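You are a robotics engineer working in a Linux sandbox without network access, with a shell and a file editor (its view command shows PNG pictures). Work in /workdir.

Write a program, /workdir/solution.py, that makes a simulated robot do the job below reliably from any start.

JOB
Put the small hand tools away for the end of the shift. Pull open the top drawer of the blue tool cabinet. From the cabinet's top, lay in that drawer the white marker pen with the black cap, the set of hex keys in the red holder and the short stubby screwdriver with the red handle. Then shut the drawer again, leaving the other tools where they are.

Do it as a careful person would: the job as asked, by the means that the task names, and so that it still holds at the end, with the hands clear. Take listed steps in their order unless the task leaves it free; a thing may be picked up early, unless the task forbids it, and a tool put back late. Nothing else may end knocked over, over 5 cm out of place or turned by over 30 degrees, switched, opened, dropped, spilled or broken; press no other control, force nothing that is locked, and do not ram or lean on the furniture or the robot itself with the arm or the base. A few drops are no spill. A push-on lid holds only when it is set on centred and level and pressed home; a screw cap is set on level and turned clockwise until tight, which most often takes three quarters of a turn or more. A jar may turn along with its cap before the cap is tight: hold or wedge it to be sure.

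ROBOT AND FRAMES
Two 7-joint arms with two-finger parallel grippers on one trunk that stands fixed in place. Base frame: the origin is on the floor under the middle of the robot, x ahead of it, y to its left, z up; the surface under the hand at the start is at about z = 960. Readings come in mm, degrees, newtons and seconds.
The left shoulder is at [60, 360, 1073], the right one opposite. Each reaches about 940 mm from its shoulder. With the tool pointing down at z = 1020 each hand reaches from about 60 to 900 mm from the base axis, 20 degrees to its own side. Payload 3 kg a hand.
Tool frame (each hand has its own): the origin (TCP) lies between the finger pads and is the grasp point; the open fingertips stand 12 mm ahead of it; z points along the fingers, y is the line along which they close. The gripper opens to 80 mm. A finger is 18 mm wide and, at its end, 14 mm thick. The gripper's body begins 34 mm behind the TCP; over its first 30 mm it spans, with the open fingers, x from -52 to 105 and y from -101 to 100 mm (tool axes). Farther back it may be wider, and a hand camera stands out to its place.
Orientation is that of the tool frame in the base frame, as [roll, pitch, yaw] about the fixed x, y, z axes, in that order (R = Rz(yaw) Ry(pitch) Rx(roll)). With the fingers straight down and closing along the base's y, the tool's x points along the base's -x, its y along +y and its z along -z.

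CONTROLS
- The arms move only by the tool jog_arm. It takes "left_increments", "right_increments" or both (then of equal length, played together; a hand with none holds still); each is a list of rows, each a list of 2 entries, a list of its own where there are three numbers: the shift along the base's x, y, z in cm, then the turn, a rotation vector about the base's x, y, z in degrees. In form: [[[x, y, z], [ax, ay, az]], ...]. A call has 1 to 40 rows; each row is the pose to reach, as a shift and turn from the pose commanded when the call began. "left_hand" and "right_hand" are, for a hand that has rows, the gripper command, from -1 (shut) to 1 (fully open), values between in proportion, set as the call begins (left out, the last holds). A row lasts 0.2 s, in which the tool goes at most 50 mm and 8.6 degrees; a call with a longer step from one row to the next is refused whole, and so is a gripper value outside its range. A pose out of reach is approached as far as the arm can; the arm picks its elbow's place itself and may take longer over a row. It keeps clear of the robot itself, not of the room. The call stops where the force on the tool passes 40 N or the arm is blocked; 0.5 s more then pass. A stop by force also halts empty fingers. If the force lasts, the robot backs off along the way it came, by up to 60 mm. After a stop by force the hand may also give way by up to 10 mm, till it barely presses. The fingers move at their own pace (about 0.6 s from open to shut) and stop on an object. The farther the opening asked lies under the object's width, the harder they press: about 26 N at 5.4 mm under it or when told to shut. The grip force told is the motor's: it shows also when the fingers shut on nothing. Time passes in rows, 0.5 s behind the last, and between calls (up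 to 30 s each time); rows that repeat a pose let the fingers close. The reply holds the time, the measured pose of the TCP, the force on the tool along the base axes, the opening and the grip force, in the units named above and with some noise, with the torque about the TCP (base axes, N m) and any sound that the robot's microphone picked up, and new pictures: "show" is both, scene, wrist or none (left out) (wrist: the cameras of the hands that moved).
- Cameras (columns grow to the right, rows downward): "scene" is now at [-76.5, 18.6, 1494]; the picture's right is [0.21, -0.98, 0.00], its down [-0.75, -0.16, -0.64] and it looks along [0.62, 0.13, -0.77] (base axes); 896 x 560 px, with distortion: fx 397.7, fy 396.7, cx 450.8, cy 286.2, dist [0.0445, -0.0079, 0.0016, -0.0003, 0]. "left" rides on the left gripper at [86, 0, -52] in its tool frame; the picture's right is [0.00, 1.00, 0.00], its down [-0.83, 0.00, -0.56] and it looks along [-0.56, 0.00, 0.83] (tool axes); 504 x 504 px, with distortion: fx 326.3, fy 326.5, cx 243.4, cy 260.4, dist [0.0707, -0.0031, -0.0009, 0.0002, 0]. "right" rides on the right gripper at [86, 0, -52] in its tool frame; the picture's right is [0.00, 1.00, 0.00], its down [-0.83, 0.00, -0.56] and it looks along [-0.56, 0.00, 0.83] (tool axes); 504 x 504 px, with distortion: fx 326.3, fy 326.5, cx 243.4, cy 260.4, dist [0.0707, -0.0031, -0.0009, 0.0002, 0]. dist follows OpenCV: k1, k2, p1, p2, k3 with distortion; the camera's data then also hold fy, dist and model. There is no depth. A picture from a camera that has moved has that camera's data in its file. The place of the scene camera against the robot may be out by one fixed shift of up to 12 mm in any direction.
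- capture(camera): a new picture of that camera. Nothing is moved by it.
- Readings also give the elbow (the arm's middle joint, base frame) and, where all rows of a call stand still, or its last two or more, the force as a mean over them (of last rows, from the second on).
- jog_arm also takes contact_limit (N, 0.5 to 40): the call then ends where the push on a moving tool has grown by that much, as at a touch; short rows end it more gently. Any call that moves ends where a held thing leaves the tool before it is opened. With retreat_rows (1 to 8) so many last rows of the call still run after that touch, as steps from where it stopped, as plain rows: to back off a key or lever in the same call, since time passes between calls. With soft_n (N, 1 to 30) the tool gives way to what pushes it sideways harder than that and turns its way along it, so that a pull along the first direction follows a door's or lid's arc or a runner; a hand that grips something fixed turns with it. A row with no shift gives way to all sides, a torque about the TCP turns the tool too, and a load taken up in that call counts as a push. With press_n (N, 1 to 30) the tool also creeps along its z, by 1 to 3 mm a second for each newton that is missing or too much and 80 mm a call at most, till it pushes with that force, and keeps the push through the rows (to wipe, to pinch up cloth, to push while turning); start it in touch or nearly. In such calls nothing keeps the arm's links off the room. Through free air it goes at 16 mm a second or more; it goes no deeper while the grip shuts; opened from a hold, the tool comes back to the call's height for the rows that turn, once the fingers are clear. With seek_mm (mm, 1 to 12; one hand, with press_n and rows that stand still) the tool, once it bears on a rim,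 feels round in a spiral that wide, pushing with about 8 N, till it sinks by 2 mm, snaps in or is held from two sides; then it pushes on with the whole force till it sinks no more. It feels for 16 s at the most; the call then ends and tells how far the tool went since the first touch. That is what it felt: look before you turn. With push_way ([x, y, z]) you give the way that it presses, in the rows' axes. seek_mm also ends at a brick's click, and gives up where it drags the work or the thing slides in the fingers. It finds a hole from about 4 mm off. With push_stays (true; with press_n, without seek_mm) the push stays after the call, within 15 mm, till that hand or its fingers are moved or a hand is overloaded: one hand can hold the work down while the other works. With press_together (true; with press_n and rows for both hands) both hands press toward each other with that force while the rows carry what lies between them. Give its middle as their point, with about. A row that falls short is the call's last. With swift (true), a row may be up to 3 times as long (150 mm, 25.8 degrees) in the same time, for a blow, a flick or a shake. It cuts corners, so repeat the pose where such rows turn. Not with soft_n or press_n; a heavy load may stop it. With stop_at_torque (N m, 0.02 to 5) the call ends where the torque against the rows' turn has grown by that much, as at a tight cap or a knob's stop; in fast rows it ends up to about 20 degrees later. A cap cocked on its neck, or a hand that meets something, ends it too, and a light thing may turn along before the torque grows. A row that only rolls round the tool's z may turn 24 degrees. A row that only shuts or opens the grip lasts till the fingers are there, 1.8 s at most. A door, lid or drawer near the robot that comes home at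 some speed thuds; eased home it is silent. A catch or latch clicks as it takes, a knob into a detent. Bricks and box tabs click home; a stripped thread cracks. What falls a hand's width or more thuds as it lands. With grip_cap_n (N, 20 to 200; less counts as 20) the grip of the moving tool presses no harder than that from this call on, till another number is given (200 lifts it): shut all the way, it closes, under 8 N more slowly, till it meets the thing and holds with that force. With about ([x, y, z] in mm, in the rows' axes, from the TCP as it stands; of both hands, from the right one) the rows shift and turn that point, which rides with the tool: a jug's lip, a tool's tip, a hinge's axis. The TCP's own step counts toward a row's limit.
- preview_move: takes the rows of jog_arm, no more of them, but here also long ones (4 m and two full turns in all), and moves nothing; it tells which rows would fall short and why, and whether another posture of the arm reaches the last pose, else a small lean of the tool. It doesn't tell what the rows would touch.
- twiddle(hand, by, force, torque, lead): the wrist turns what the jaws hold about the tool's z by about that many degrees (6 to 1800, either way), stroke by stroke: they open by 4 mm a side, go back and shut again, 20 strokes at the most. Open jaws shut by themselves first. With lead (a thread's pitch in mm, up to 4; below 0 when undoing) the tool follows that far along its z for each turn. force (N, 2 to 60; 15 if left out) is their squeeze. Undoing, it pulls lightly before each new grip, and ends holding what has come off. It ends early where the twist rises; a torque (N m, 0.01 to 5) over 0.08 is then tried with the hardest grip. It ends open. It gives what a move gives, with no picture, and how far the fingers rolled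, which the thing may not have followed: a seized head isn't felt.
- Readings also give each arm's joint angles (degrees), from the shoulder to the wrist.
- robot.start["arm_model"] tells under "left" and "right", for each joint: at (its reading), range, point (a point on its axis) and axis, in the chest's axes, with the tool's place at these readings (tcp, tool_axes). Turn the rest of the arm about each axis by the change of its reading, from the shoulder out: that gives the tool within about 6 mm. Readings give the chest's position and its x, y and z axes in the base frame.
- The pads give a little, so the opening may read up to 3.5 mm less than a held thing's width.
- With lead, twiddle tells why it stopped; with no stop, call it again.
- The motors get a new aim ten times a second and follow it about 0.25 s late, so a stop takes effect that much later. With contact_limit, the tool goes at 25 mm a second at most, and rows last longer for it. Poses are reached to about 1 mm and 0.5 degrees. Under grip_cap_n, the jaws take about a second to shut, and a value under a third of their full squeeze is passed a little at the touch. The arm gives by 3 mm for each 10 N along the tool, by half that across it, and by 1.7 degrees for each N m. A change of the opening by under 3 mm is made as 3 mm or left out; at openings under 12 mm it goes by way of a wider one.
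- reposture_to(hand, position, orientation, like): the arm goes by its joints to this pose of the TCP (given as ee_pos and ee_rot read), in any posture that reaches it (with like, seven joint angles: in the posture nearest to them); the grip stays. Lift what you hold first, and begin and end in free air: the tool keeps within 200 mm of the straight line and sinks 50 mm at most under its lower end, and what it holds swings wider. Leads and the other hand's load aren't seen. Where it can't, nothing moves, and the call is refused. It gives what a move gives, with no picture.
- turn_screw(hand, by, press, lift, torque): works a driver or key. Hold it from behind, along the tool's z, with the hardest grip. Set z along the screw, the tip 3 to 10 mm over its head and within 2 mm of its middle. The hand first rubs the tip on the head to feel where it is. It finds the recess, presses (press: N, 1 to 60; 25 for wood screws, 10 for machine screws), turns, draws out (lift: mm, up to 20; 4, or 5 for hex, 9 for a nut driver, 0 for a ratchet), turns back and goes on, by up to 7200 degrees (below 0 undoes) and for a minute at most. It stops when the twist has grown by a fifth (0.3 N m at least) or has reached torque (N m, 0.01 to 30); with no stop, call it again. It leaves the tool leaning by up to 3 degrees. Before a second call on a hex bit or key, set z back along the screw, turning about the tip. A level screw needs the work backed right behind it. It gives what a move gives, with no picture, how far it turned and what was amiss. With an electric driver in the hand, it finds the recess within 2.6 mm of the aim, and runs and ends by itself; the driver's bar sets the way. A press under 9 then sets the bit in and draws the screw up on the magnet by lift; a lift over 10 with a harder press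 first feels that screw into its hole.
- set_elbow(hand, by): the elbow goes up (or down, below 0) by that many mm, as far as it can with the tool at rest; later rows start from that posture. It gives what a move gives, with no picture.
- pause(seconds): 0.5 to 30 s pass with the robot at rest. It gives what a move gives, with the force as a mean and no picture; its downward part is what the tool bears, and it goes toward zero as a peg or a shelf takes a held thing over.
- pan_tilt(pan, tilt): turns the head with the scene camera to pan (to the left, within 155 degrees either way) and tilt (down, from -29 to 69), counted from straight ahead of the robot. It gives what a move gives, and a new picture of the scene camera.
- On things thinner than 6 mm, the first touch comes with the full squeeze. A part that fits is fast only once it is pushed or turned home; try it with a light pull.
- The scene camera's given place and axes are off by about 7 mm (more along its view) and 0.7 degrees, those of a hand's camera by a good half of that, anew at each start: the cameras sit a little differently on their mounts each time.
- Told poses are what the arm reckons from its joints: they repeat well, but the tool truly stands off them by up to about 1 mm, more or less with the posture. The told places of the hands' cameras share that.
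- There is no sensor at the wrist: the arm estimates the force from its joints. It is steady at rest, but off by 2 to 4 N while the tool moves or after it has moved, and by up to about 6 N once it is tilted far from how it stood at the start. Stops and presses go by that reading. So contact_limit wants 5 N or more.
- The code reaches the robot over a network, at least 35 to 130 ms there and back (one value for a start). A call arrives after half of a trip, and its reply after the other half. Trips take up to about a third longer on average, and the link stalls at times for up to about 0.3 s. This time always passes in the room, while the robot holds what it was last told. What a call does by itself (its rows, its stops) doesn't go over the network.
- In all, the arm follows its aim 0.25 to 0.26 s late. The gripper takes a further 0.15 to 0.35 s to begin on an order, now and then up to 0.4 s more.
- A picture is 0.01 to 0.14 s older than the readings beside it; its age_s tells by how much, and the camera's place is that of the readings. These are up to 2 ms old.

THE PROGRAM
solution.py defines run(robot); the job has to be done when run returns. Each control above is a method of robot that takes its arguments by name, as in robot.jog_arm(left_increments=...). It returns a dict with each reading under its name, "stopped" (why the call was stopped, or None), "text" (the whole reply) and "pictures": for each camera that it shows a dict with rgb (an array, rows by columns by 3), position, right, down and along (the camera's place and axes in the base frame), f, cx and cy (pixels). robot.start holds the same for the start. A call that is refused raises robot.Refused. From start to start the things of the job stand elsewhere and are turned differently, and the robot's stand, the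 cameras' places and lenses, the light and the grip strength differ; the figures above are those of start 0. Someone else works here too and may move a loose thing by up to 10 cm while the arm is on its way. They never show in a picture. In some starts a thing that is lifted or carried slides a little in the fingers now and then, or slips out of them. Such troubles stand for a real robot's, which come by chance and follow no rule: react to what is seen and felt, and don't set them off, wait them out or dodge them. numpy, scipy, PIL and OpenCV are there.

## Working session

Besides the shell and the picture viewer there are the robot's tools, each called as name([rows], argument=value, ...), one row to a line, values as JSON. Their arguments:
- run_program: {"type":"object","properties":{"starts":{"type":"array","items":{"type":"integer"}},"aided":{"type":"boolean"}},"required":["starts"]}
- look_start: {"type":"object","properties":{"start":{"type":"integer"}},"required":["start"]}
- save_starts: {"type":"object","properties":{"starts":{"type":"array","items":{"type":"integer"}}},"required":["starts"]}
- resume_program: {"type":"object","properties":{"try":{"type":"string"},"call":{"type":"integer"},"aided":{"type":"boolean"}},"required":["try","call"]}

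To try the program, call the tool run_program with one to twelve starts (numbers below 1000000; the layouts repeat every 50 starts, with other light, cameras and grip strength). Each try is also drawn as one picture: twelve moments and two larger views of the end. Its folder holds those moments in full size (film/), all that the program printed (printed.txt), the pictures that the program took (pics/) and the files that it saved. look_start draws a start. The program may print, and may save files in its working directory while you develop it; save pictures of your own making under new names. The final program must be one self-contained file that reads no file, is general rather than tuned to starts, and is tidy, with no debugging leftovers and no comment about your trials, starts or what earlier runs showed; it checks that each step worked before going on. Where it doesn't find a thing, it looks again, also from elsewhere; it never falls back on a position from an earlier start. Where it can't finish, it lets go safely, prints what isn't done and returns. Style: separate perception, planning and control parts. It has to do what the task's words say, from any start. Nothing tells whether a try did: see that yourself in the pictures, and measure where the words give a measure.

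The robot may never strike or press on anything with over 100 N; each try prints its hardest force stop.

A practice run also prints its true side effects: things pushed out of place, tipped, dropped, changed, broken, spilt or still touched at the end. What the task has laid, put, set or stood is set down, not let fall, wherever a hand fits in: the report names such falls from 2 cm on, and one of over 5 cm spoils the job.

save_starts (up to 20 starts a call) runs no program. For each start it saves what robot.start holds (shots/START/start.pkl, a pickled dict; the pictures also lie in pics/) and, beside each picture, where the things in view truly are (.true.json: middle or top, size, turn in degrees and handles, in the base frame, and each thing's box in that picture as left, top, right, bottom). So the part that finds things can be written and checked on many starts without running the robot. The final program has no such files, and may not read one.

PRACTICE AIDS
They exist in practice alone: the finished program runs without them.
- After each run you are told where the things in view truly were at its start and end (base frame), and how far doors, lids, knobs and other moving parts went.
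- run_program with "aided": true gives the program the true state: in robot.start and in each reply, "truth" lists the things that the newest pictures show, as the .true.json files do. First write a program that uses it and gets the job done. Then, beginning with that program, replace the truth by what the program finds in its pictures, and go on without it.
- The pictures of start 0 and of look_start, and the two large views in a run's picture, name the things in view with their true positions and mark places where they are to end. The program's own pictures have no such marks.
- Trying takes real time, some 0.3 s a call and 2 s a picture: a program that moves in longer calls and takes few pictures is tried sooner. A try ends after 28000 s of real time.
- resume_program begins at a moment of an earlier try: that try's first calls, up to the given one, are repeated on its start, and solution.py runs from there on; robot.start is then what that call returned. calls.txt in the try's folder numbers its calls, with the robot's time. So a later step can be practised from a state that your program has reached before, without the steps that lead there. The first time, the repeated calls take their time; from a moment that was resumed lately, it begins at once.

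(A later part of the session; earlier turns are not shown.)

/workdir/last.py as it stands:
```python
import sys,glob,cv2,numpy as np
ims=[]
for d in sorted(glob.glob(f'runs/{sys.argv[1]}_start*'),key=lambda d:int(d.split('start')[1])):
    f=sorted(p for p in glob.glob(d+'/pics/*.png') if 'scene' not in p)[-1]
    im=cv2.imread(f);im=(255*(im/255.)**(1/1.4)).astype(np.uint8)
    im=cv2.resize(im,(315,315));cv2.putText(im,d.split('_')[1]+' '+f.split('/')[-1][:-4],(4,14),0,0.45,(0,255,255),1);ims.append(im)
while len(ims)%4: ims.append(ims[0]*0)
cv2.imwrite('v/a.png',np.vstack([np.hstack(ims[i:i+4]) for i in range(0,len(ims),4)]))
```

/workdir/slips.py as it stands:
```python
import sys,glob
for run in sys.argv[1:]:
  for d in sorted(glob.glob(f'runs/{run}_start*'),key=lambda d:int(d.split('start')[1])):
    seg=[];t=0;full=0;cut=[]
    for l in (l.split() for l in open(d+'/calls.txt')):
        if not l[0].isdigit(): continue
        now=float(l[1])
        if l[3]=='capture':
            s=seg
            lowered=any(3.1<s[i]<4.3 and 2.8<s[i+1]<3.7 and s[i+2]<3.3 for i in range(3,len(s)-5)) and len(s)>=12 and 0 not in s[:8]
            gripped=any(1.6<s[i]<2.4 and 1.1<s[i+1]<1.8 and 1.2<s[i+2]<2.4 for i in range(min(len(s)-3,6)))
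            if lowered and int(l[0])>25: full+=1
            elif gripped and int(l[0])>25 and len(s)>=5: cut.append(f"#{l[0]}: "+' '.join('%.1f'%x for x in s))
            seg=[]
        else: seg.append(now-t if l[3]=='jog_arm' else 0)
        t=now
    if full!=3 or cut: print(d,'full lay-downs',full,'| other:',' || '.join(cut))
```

run_program(starts=[90048,91149,92200,93307,94416,95529,96635,97742,98821,99917,101010,102134])

```text
start 90048: the program ran to its end; ended at 289 s after 107 calls; force stops 0; side effects: none; picture: runs/054_start90048/film.png
truly, at the start (base frame, mm): top tool cabinet drawer middle [621.0, 50.0, 872.0], slid to 0.0 (shut 0.0, open 375.0); marker pen middle [616.0, -16.0, 969.0], turned -96.0 degrees; hex key set middle [681.0, -180.0, 974.0], turned 174.0 degrees; stubby screwdriver middle [842.0, -11.0, 976.0], turned -102.0 degrees; wire brush middle [538.0, 126.0, 980.0], turned -83.0 degrees; hex key middle [559.0, 348.0, 962.0], turned 7.0 degrees; spirit level middle [695.0, 149.0, 986.0], turned -83.0 degrees
truly, at the end (base frame, mm): top tool cabinet drawer middle [621.0, 50.0, 872.0], slid to -0.0 (shut 0.0, open 375.0); marker pen middle [614.0, 50.0, 861.0], turned 0.0 degrees; hex key set middle [611.0, -52.0, 866.0], turned 0.0 degrees; stubby screwdriver middle [649.0, 148.0, 868.0], turned -157.0 degrees; hex key middle [559.0, 348.0, 962.0], turned 7.0 degrees
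truly, parts that move: top tool cabinet drawer slides from 0 (shut) to 375 (open) mm: 0 at the start, 0 to 249.4 on the way, -0 at the end; second tool cabinet drawer slides from 0 (shut) to 375 (open) mm: 0 at the start, 0 to 0 on the way, 0 at the end; third tool cabinet drawer slides from 0 (shut) to 375 (open) mm: 0 at the start, 0 to 0 on the way, 0 at the end; fourth tool cabinet drawer slides from 0 (shut) to 375 (open) mm: 0 at the start, 0 to 0 on the way, 0 at the end
The three tools are in the shut drawer.

start 91149: the program ran to its end; ended at 259 s after 106 calls; force stops 0; side effects: none; picture: runs/054_start91149/film.png
truly, at the start (base frame, mm): top tool cabinet drawer middle [571.0, 100.0, 872.0], slid to 0.0 (shut 0.0, open 375.0); marker pen middle [583.0, 29.0, 969.0], turned 93.0 degrees; hex key set middle [724.0, -116.0, 974.0], turned -178.0 degrees; stubby screwdriver middle [800.0, -31.0, 976.0], turned -136.0 degrees; hex key middle [509.0, 398.0, 962.0], turned 7.0 degrees; wire brush middle [488.0, 176.0, 980.0], turned -83.0 degrees; spirit level middle [688.0, 174.0, 986.0], turned -83.0 degrees; flat screwdriver middle [797.0, 218.0, 975.0], turned -95.0 degrees
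truly, at the end (base frame, mm): top tool cabinet drawer middle [571.0, 100.0, 872.0], slid to -0.0 (shut 0.0, open 375.0); marker pen middle [578.0, 33.0, 861.0], turned -180.0 degrees; hex key set middle [572.0, 134.0, 866.0], turned -180.0 degrees; stubby screwdriver middle [581.0, 239.0, 869.0], turned -178.0 degrees; hex key middle [509.0, 398.0, 962.0], turned 7.0 degrees
truly, parts that move: top tool cabinet drawer slides from 0 (shut) to 375 (open) mm: 0 at the start, 0 to 248.3 on the way, -0 at the end; second tool cabinet drawer slides from 0 (shut) to 375 (open) mm: 0 at the start, 0 to 0 on the way, 0 at the end; third tool cabinet drawer slides from 0 (shut) to 375 (open) mm: 0 at the start, 0 to 0 on the way, 0 at the end; fourth tool cabinet drawer slides from 0 (shut) to 375 (open) mm: 0 at the start, 0 to 0 on the way, 0 at the end
The three tools are in the shut drawer.

start 92200: the program ran to its end; ended at 237 s after 97 calls; force stops 0; side effects: none; picture: runs/054_start92200/film.png
truly, at the start (base frame, mm): top tool cabinet drawer middle [571.0, 0.0, 872.0], slid to 0.0 (shut 0.0, open 375.0); marker pen middle [495.0, -148.0, 969.0], turned 73.0 degrees; hex key set middle [769.0, -87.0, 974.0], turned -72.0 degrees; stubby screwdriver middle [635.0, -200.0, 976.0], turned -95.0 degrees; spirit level middle [646.0, 99.0, 986.0], turned -83.0 degrees; flat screwdriver middle [755.0, 143.0, 975.0], turned -95.0 degrees; hex key middle [509.0, 298.0, 962.0], turned 7.0 degrees; wire brush middle [488.0, 76.0, 980.0], turned -82.0 degrees
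truly, at the end (base frame, mm): top tool cabinet drawer middle [571.0, 0.0, 872.0], slid to -0.0 (shut 0.0, open 375.0); marker pen middle [575.0, -3.0, 861.0], turned 0.0 degrees; hex key set middle [562.0, -105.0, 866.0], turned 0.0 degrees; stubby screwdriver middle [565.0, 99.0, 869.0], turned 179.0 degrees; hex key middle [509.0, 298.0, 962.0], turned 7.0 degrees
truly, parts that move: top tool cabinet drawer slides from 0 (shut) to 375 (open) mm: 0 at the start, 0 to 247.4 on the way, -0 at the end; second tool cabinet drawer slides from 0 (shut) to 375 (open) mm: 0 at the start, 0 to 0 on the way, 0 at the end; third tool cabinet drawer slides from 0 (shut) to 375 (open) mm: 0 at the start, 0 to 0 on the way, 0 at the end; fourth tool cabinet drawer slides from 0 (shut) to 375 (open) mm: 0 at the start, 0 to 0 on the way, 0 at the end
The three tools are in the shut drawer.

start 93307: the program ran to its end; ended at 422 s after 139 calls; force stops 0; side effects: none; picture: runs/054_start93307/film.png
truly, at the start (base frame, mm): top tool cabinet drawer middle [621.0, 50.0, 872.0], slid to 0.0 (shut 0.0, open 375.0); marker pen middle [758.0, -268.0, 969.0], turned -177.0 degrees; hex key set middle [870.0, -220.0, 974.0], turned 179.0 degrees; stubby screwdriver middle [757.0, -220.0, 976.0], turned -5.0 degrees; wire brush middle [538.0, 126.0, 980.0], turned -83.0 degrees; spirit level middle [738.0, 118.0, 986.0], turned -83.0 degrees; hex key middle [559.0, 348.0, 962.0], turned 7.0 degrees; flat screwdriver middle [847.0, 162.0, 975.0], turned -95.0 degrees; second tool cabinet drawer middle [621.0, 50.0, 779.0], slid to 0.0 (shut 0.0, open 375.0)
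truly, at the end (base frame, mm): top tool cabinet drawer middle [621.0, 50.0, 872.0], slid to -0.0 (shut 0.0, open 375.0); marker pen middle [635.0, 50.0, 861.0], turned 179.0 degrees; hex key set middle [599.0, -52.0, 866.0], turned 0.0 degrees; stubby screwdriver middle [600.0, 148.0, 866.0], turned -173.0 degrees; hex key middle [559.0, 348.0, 962.0], turned 7.0 degrees
truly, parts that move: top tool cabinet drawer slides from 0 (shut) to 375 (open) mm: 0 at the start, 0 to 248.3 on the way, -0 at the end; second tool cabinet drawer slides from 0 (shut) to 375 (open) mm: 0 at the start, 0 to 0 on the way, 0 at the end; third tool cabinet drawer slides from 0 (shut) to 375 (open) mm: 0 at the start, 0 to 0 on the way, 0 at the end; fourth tool cabinet drawer slides from 0 (shut) to 375 (open) mm: 0 at the start, 0 to 0 on the way, 0 at the end
The three tools are in the shut drawer.

start 94416: the program ran to its end; ended at 259 s after 103 calls; force stops 0; side effects: none; picture: runs/054_start94416/film.png
truly, at the start (base frame, mm): top tool cabinet drawer middle [621.0, 0.0, 872.0], slid to 0.0 (shut 0.0, open 375.0); marker pen middle [599.0, -205.0, 969.0], turned -81.0 degrees; hex key set middle [787.0, -232.0, 974.0], turned 95.0 degrees; stubby screwdriver middle [895.0, 73.0, 976.0], turned -4.0 degrees; hex key middle [559.0, 298.0, 962.0], turned 7.0 degrees; wire brush middle [538.0, 76.0, 980.0], turned -82.0 degrees; spirit level middle [673.0, 99.0, 986.0], turned -83.0 degrees; flat screwdriver middle [782.0, 143.0, 975.0], turned -95.0 degrees
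truly, at the end (base frame, mm): top tool cabinet drawer middle [621.0, 0.0, 872.0], slid to -0.0 (shut 0.0, open 375.0); marker pen middle [624.0, 1.0, 861.0], turned 180.0 degrees; hex key set middle [642.0, -103.0, 866.0], turned 0.0 degrees; stubby screwdriver middle [596.0, 84.0, 869.0], turned -178.0 degrees; hex key middle [559.0, 298.0, 962.0], turned 7.0 degrees
truly, parts that move: top tool cabinet drawer slides from 0 (shut) to 375 (open) mm: 0 at the start, 0 to 248.8 on the way, -0 at the end; second tool cabinet drawer slides from 0 (shut) to 375 (open) mm: 0 at the start, 0 to 0 on the way, 0 at the end; third tool cabinet drawer slides from 0 (shut) to 375 (open) mm: 0 at the start, 0 to 0 on the way, 0 at the end; fourth tool cabinet drawer slides from 0 (shut) to 375 (open) mm: 0 at the start, 0 to 0 on the way, 0 at the end
The three tools are in the shut drawer.

start 95529: the program ran to its end; ended at 313 s after 114 calls; force stops 0; side effects: none; picture: runs/054_start95529/film.png
truly, at the start (base frame, mm): top tool cabinet drawer middle [571.0, 50.0, 872.0], slid to 0.0 (shut 0.0, open 375.0); marker pen middle [610.0, 23.0, 969.0], turned 64.0 degrees; hex key set middle [817.0, -205.0, 974.0], turned 74.0 degrees; stubby screwdriver middle [844.0, -14.0, 976.0], turned -117.0 degrees; wire brush middle [488.0, 126.0, 980.0], turned -83.0 degrees; hex key middle [509.0, 348.0, 962.0], turned 7.0 degrees; spirit level middle [711.0, 149.0, 986.0], turned -83.0 degrees
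truly, at the end (base frame, mm): top tool cabinet drawer middle [571.0, 50.0, 872.0], slid to -0.0 (shut 0.0, open 375.0); marker pen middle [576.0, 32.0, 861.0], turned -180.0 degrees; hex key set middle [604.0, 117.0, 866.0], turned 0.0 degrees; stubby screwdriver middle [570.0, -51.0, 869.0], turned 38.0 degrees; hex key middle [509.0, 348.0, 962.0], turned 7.0 degrees
truly, parts that move: top tool cabinet drawer slides from 0 (shut) to 375 (open) mm: 0 at the start, 0 to 248 on the way, -0 at the end; second tool cabinet drawer slides from 0 (shut) to 375 (open) mm: 0 at the start, 0 to 0 on the way, 0 at the end; third tool cabinet drawer slides from 0 (shut) to 375 (open) mm: 0 at the start, 0 to 0 on the way, 0 at the end; fourth tool cabinet drawer slides from 0 (shut) to 375 (open) mm: 0 at the start, 0 to 0 on the way, 0 at the end
The three tools are in the shut drawer.

start 96635: the program ran to its end; ended at 331 s after 125 calls; force stops 0; side effects: none; picture: runs/054_start96635/film.png
truly, at the start (base frame, mm): top tool cabinet drawer middle [621.0, 0.0, 872.0], slid to 0.0 (shut 0.0, open 375.0); marker pen middle [652.0, -231.0, 969.0], turned 94.0 degrees; hex key set middle [735.0, -231.0, 974.0], turned 152.0 degrees; stubby screwdriver middle [907.0, -165.0, 976.0], turned -94.0 degrees; spirit level middle [691.0, 99.0, 986.0], turned -83.0 degrees; wire brush middle [538.0, 76.0, 980.0], turned -82.0 degrees; flat screwdriver middle [801.0, 143.0, 975.0], turned -95.0 degrees; hex key middle [559.0, 298.0, 962.0], turned 7.0 degrees; second tool cabinet drawer middle [621.0, 0.0, 779.0], slid to 0.0 (shut 0.0, open 375.0)
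truly, at the end (base frame, mm): top tool cabinet drawer middle [621.0, 0.0, 872.0], slid to -0.0 (shut 0.0, open 375.0); marker pen middle [624.0, 4.0, 861.0], turned 180.0 degrees; hex key set middle [644.0, -99.0, 866.0], turned -180.0 degrees; stubby screwdriver middle [605.0, 110.0, 869.0], turned -1.0 degrees; hex key middle [559.0, 298.0, 962.0], turned 7.0 degrees
truly, parts that move: top tool cabinet drawer slides from 0 (shut) to 375 (open) mm: 0 at the start, 0 to 249.3 on the way, -0 at the end; second tool cabinet drawer slides from 0 (shut) to 375 (open) mm: 0 at the start, 0 to 0 on the way, 0 at the end; third tool cabinet drawer slides from 0 (shut) to 375 (open) mm: 0 at the start, 0 to 0 on the way, 0 at the end; fourth tool cabinet drawer slides from 0 (shut) to 375 (open) mm: 0 at the start, 0 to 0 on the way, 0 at the end
The three tools are in the shut drawer.

start 97742: the program ran to its end; ended at 302 s after 127 calls; force stops 0; side effects: none; picture: runs/054_start97742/film.png
truly, at the start (base frame, mm): top tool cabinet drawer middle [621.0, 50.0, 872.0], slid to 0.0 (shut 0.0, open 375.0); marker pen middle [561.0, -183.0, 969.0], turned -129.0 degrees; hex key set middle [854.0, -141.0, 974.0], turned -133.0 degrees; stubby screwdriver middle [895.0, -30.0, 976.0], turned -166.0 degrees; wire brush middle [538.0, 126.0, 980.0], turned -83.0 degrees; hex key middle [559.0, 348.0, 962.0], turned 7.0 degrees; spirit level middle [761.0, 149.0, 986.0], turned -83.0 degrees; flat screwdriver middle [870.0, 193.0, 975.0], turned -95.0 degrees
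truly, at the end (base frame, mm): top tool cabinet drawer middle [621.0, 50.0, 872.0], slid to -0.0 (shut 0.0, open 375.0); marker pen middle [624.0, 52.0, 861.0], turned -180.0 degrees; hex key set middle [654.0, -35.0, 866.0], turned 180.0 degrees; stubby screwdriver middle [532.0, 296.0, 868.0], turned 95.0 degrees; hex key middle [559.0, 348.0, 962.0], turned 7.0 degrees
truly, parts that move: top tool cabinet drawer slides from 0 (shut) to 375 (open) mm: 0 at the start, 0 to 249.1 on the way, -0 at the end; second tool cabinet drawer slides from 0 (shut) to 375 (open) mm: 0 at the start, 0 to 0 on the way, 0 at the end; third tool cabinet drawer slides from 0 (shut) to 375 (open) mm: 0 at the start, 0 to 0 on the way, 0 at the end; fourth tool cabinet drawer slides from 0 (shut) to 375 (open) mm: 0 at the start, 0 to 0 on the way, 0 at the end
The three tools are in the shut drawer.

start 98821: the program ran to its end; ended at 294 s after 111 calls; force stops 0; side effects: none; picture: runs/054_start98821/film.png
truly, at the start (base frame, mm): top tool cabinet drawer middle [621.0, 100.0, 872.0], slid to 0.0 (shut 0.0, open 375.0); marker pen middle [544.0, -144.0, 969.0], turned -66.0 degrees; hex key set middle [691.0, -141.0, 974.0], turned -104.0 degrees; stubby screwdriver middle [868.0, -49.0, 976.0], turned -108.0 degrees; hex key middle [559.0, 398.0, 962.0], turned 7.0 degrees; wire brush middle [538.0, 176.0, 980.0], turned -83.0 degrees; spirit level middle [683.0, 199.0, 986.0], turned -83.0 degrees; flat screwdriver middle [792.0, 243.0, 975.0], turned -95.0 degrees
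truly, at the end (base frame, mm): top tool cabinet drawer middle [621.0, 100.0, 872.0], slid to -0.0 (shut 0.0, open 375.0); marker pen middle [625.0, 102.0, 861.0], turned 180.0 degrees; hex key set middle [608.0, -2.0, 866.0], turned -180.0 degrees; stubby screwdriver middle [617.0, 197.0, 869.0], turned 179.0 degrees; hex key middle [559.0, 398.0, 962.0], turned 7.0 degrees
truly, parts that move: top tool cabinet drawer slides from 0 (shut) to 375 (open) mm: 0 at the start, 0 to 249.2 on the way, -0 at the end; second tool cabinet drawer slides from 0 (shut) to 375 (open) mm: 0 at the start, 0 to 0 on the way, 0 at the end; third tool cabinet drawer slides from 0 (shut) to 375 (open) mm: 0 at the start, 0 to 0 on the way, 0 at the end; fourth tool cabinet drawer slides from 0 (shut) to 375 (open) mm: 0 at the start, 0 to 0 on the way, 0 at the end
The three tools are in the shut drawer.

start 99917: the program ran to its end; ended at 361 s after 132 calls; force stops 0; side effects: none; picture: runs/054_start99917/film.png
truly, at the start (base frame, mm): top tool cabinet drawer middle [571.0, 0.0, 872.0], slid to 0.0 (shut 0.0, open 375.0); marker pen middle [541.0, -314.0, 969.0], turned 174.0 degrees; hex key set middle [793.0, -233.0, 974.0], turned -127.0 degrees; stubby screwdriver middle [844.0, -7.0, 976.0], turned -95.0 degrees; spirit level middle [649.0, 99.0, 986.0], turned -83.0 degrees; wire brush middle [488.0, 76.0, 980.0], turned -82.0 degrees; hex key middle [509.0, 298.0, 962.0], turned 7.0 degrees; flat screwdriver middle [759.0, 143.0, 975.0], turned -95.0 degrees
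truly, at the end (base frame, mm): top tool cabinet drawer middle [571.0, 0.0, 872.0], slid to -0.0 (shut 0.0, open 375.0); marker pen middle [576.0, 1.0, 861.0], turned 180.0 degrees; hex key set middle [589.0, 99.0, 866.0], turned -180.0 degrees; stubby screwdriver middle [606.0, -91.0, 868.0], turned -1.0 degrees; hex key middle [509.0, 298.0, 962.0], turned 7.0 degrees
truly, parts that move: top tool cabinet drawer slides from 0 (shut) to 375 (open) mm: 0 at the start, 0 to 247.5 on the way, -0 at the end; second tool cabinet drawer slides from 0 (shut) to 375 (open) mm: 0 at the start, 0 to 0 on the way, 0 at the end; third tool cabinet drawer slides from 0 (shut) to 375 (open) mm: 0 at the start, 0 to 0 on the way, 0 at the end; fourth tool cabinet drawer slides from 0 (shut) to 375 (open) mm: 0 at the start, 0 to 0 on the way, 0 at the end
The three tools are in the shut drawer.

start 101010: the program ran to its end; ended at 455 s after 173 calls; force stops 0; side effects: none; picture: runs/054_start101010/film.png
truly, at the start (base frame, mm): top tool cabinet drawer middle [571.0, 50.0, 872.0], slid to 0.0 (shut 0.0, open 375.0); marker pen middle [585.0, -215.0, 969.0], turned 27.0 degrees; hex key set middle [844.0, -26.0, 974.0], turned 119.0 degrees; stubby screwdriver middle [805.0, -158.0, 976.0], turned -105.0 degrees; wire brush middle [488.0, 126.0, 980.0], turned -83.0 degrees; spirit level middle [639.0, 149.0, 986.0], turned -83.0 degrees; hex key middle [509.0, 348.0, 962.0], turned 7.0 degrees; flat screwdriver middle [749.0, 193.0, 975.0], turned -95.0 degrees
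truly, at the end (base frame, mm): top tool cabinet drawer middle [571.0, 50.0, 872.0], slid to -0.0 (shut 0.0, open 375.0); marker pen middle [574.0, 48.0, 861.0], turned 0.0 degrees; hex key set middle [590.0, -40.0, 866.0], turned 0.0 degrees; stubby screwdriver middle [579.0, 146.0, 869.0], turned -179.0 degrees; hex key middle [509.0, 348.0, 962.0], turned 7.0 degrees
truly, parts that move: top tool cabinet drawer slides from 0 (shut) to 375 (open) mm: 0 at the start, 0 to 249.5 on the way, -0 at the end; second tool cabinet drawer slides from 0 (shut) to 375 (open) mm: 0 at the start, 0 to 0 on the way, 0 at the end; third tool cabinet drawer slides from 0 (shut) to 375 (open) mm: 0 at the start, 0 to 0 on the way, 0 at the end; fourth tool cabinet drawer slides from 0 (shut) to 375 (open) mm: 0 at the start, 0 to 0 on the way, 0 at the end
The three tools are in the shut drawer.

start 102134: the program ran to its end; ended at 317 s after 112 calls; force stops 0; side effects: none; picture: runs/054_start102134/film.png
truly, at the start (base frame, mm): top tool cabinet drawer middle [571.0, 150.0, 872.0], slid to 0.0 (shut 0.0, open 375.0); marker pen middle [590.0, -163.0, 969.0], turned 5.0 degrees; hex key set middle [759.0, -119.0, 974.0], turned 119.0 degrees; stubby screwdriver middle [852.0, -88.0, 976.0], turned -119.0 degrees; wire brush middle [488.0, 226.0, 980.0], turned -83.0 degrees; hex key middle [509.0, 448.0, 962.0], turned 7.0 degrees; spirit level middle [688.0, 216.0, 986.0], turned -83.0 degrees
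truly, at the end (base frame, mm): top tool cabinet drawer middle [571.0, 150.0, 872.0], slid to -0.0 (shut 0.0, open 375.0); marker pen middle [561.0, 148.0, 861.0], turned 1.0 degrees; hex key set middle [561.0, 45.0, 866.0], turned 0.0 degrees; stubby screwdriver middle [596.0, 258.0, 868.0], turned 180.0 degrees; hex key middle [509.0, 448.0, 962.0], turned 7.0 degrees
truly, parts that move: top tool cabinet drawer slides from 0 (shut) to 375 (open) mm: 0 at the start, 0 to 246.6 on the way, -0 at the end; second tool cabinet drawer slides from 0 (shut) to 375 (open) mm: 0 at the start, 0 to 0 on the way, 0 at the end; third tool cabinet drawer slides from 0 (shut) to 375 (open) mm: 0 at the start, 0 to 0 on the way, 0 at the end; fourth tool cabinet drawer slides from 0 (shut) to 375 (open) mm: 0 at the start, 0 to 0 on the way, 0 at the end
The three tools are in the shut drawer.
```

```bash
cd /workdir && python slips.py 054; cmp solution.py v/final_e.py && cmp solution.py runs/054_start102134/solution.py && echo same; grep -c -E "open\(|pickle|truth|imwrite" solution.py; grep -n "print(" solution.py; python last.py 054
```

```text
runs/054_start93307 full lay-downs 3 | other: #93: 2.0 1.3 2.0 1.7 2.3 3.4
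runs/054_start96635 full lay-downs 3 | other: #35: 1.9 1.4 2.0 1.3 2.0 1.6 2.0
runs/054_start97742 full lay-downs 2 | other: #114: 2.2 1.3 2.0 1.8 3.3 4.7 3.1 2.2
runs/054_start101010 full lay-downs 3 | other: #58: 2.0 1.3 2.0 1.8 2.4 2.9 1.5 3.4 || #88: 1.8 1.4 1.9 1.8 2.6 2.9 0.0 || #114: 2.0 1.4 2.0 1.6 2.1 1.8
same
0
1786:    print("Not done: " + "; ".join(undone) if undone else "The three tools are in the shut drawer.")
```

View /workdir/v/a.png

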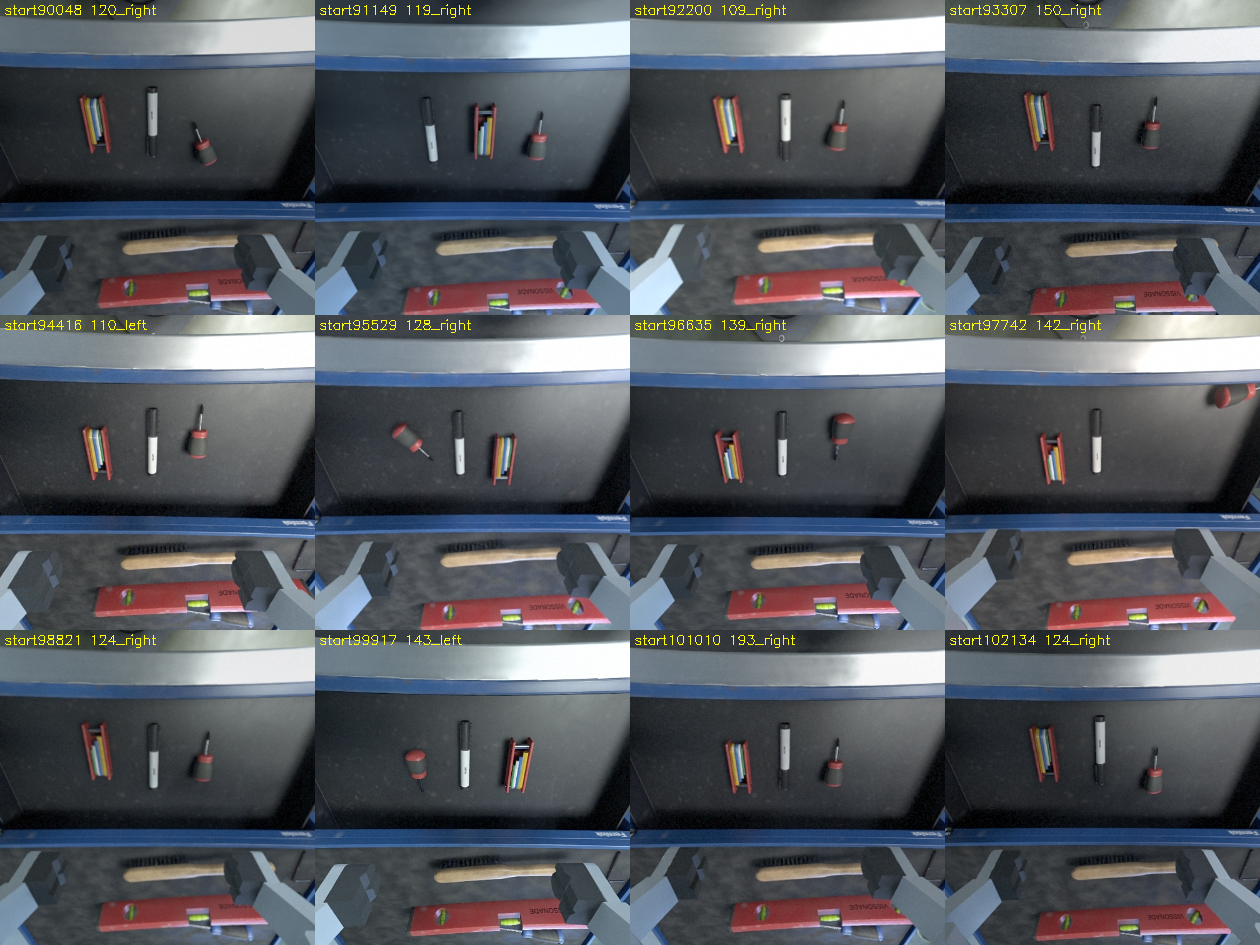

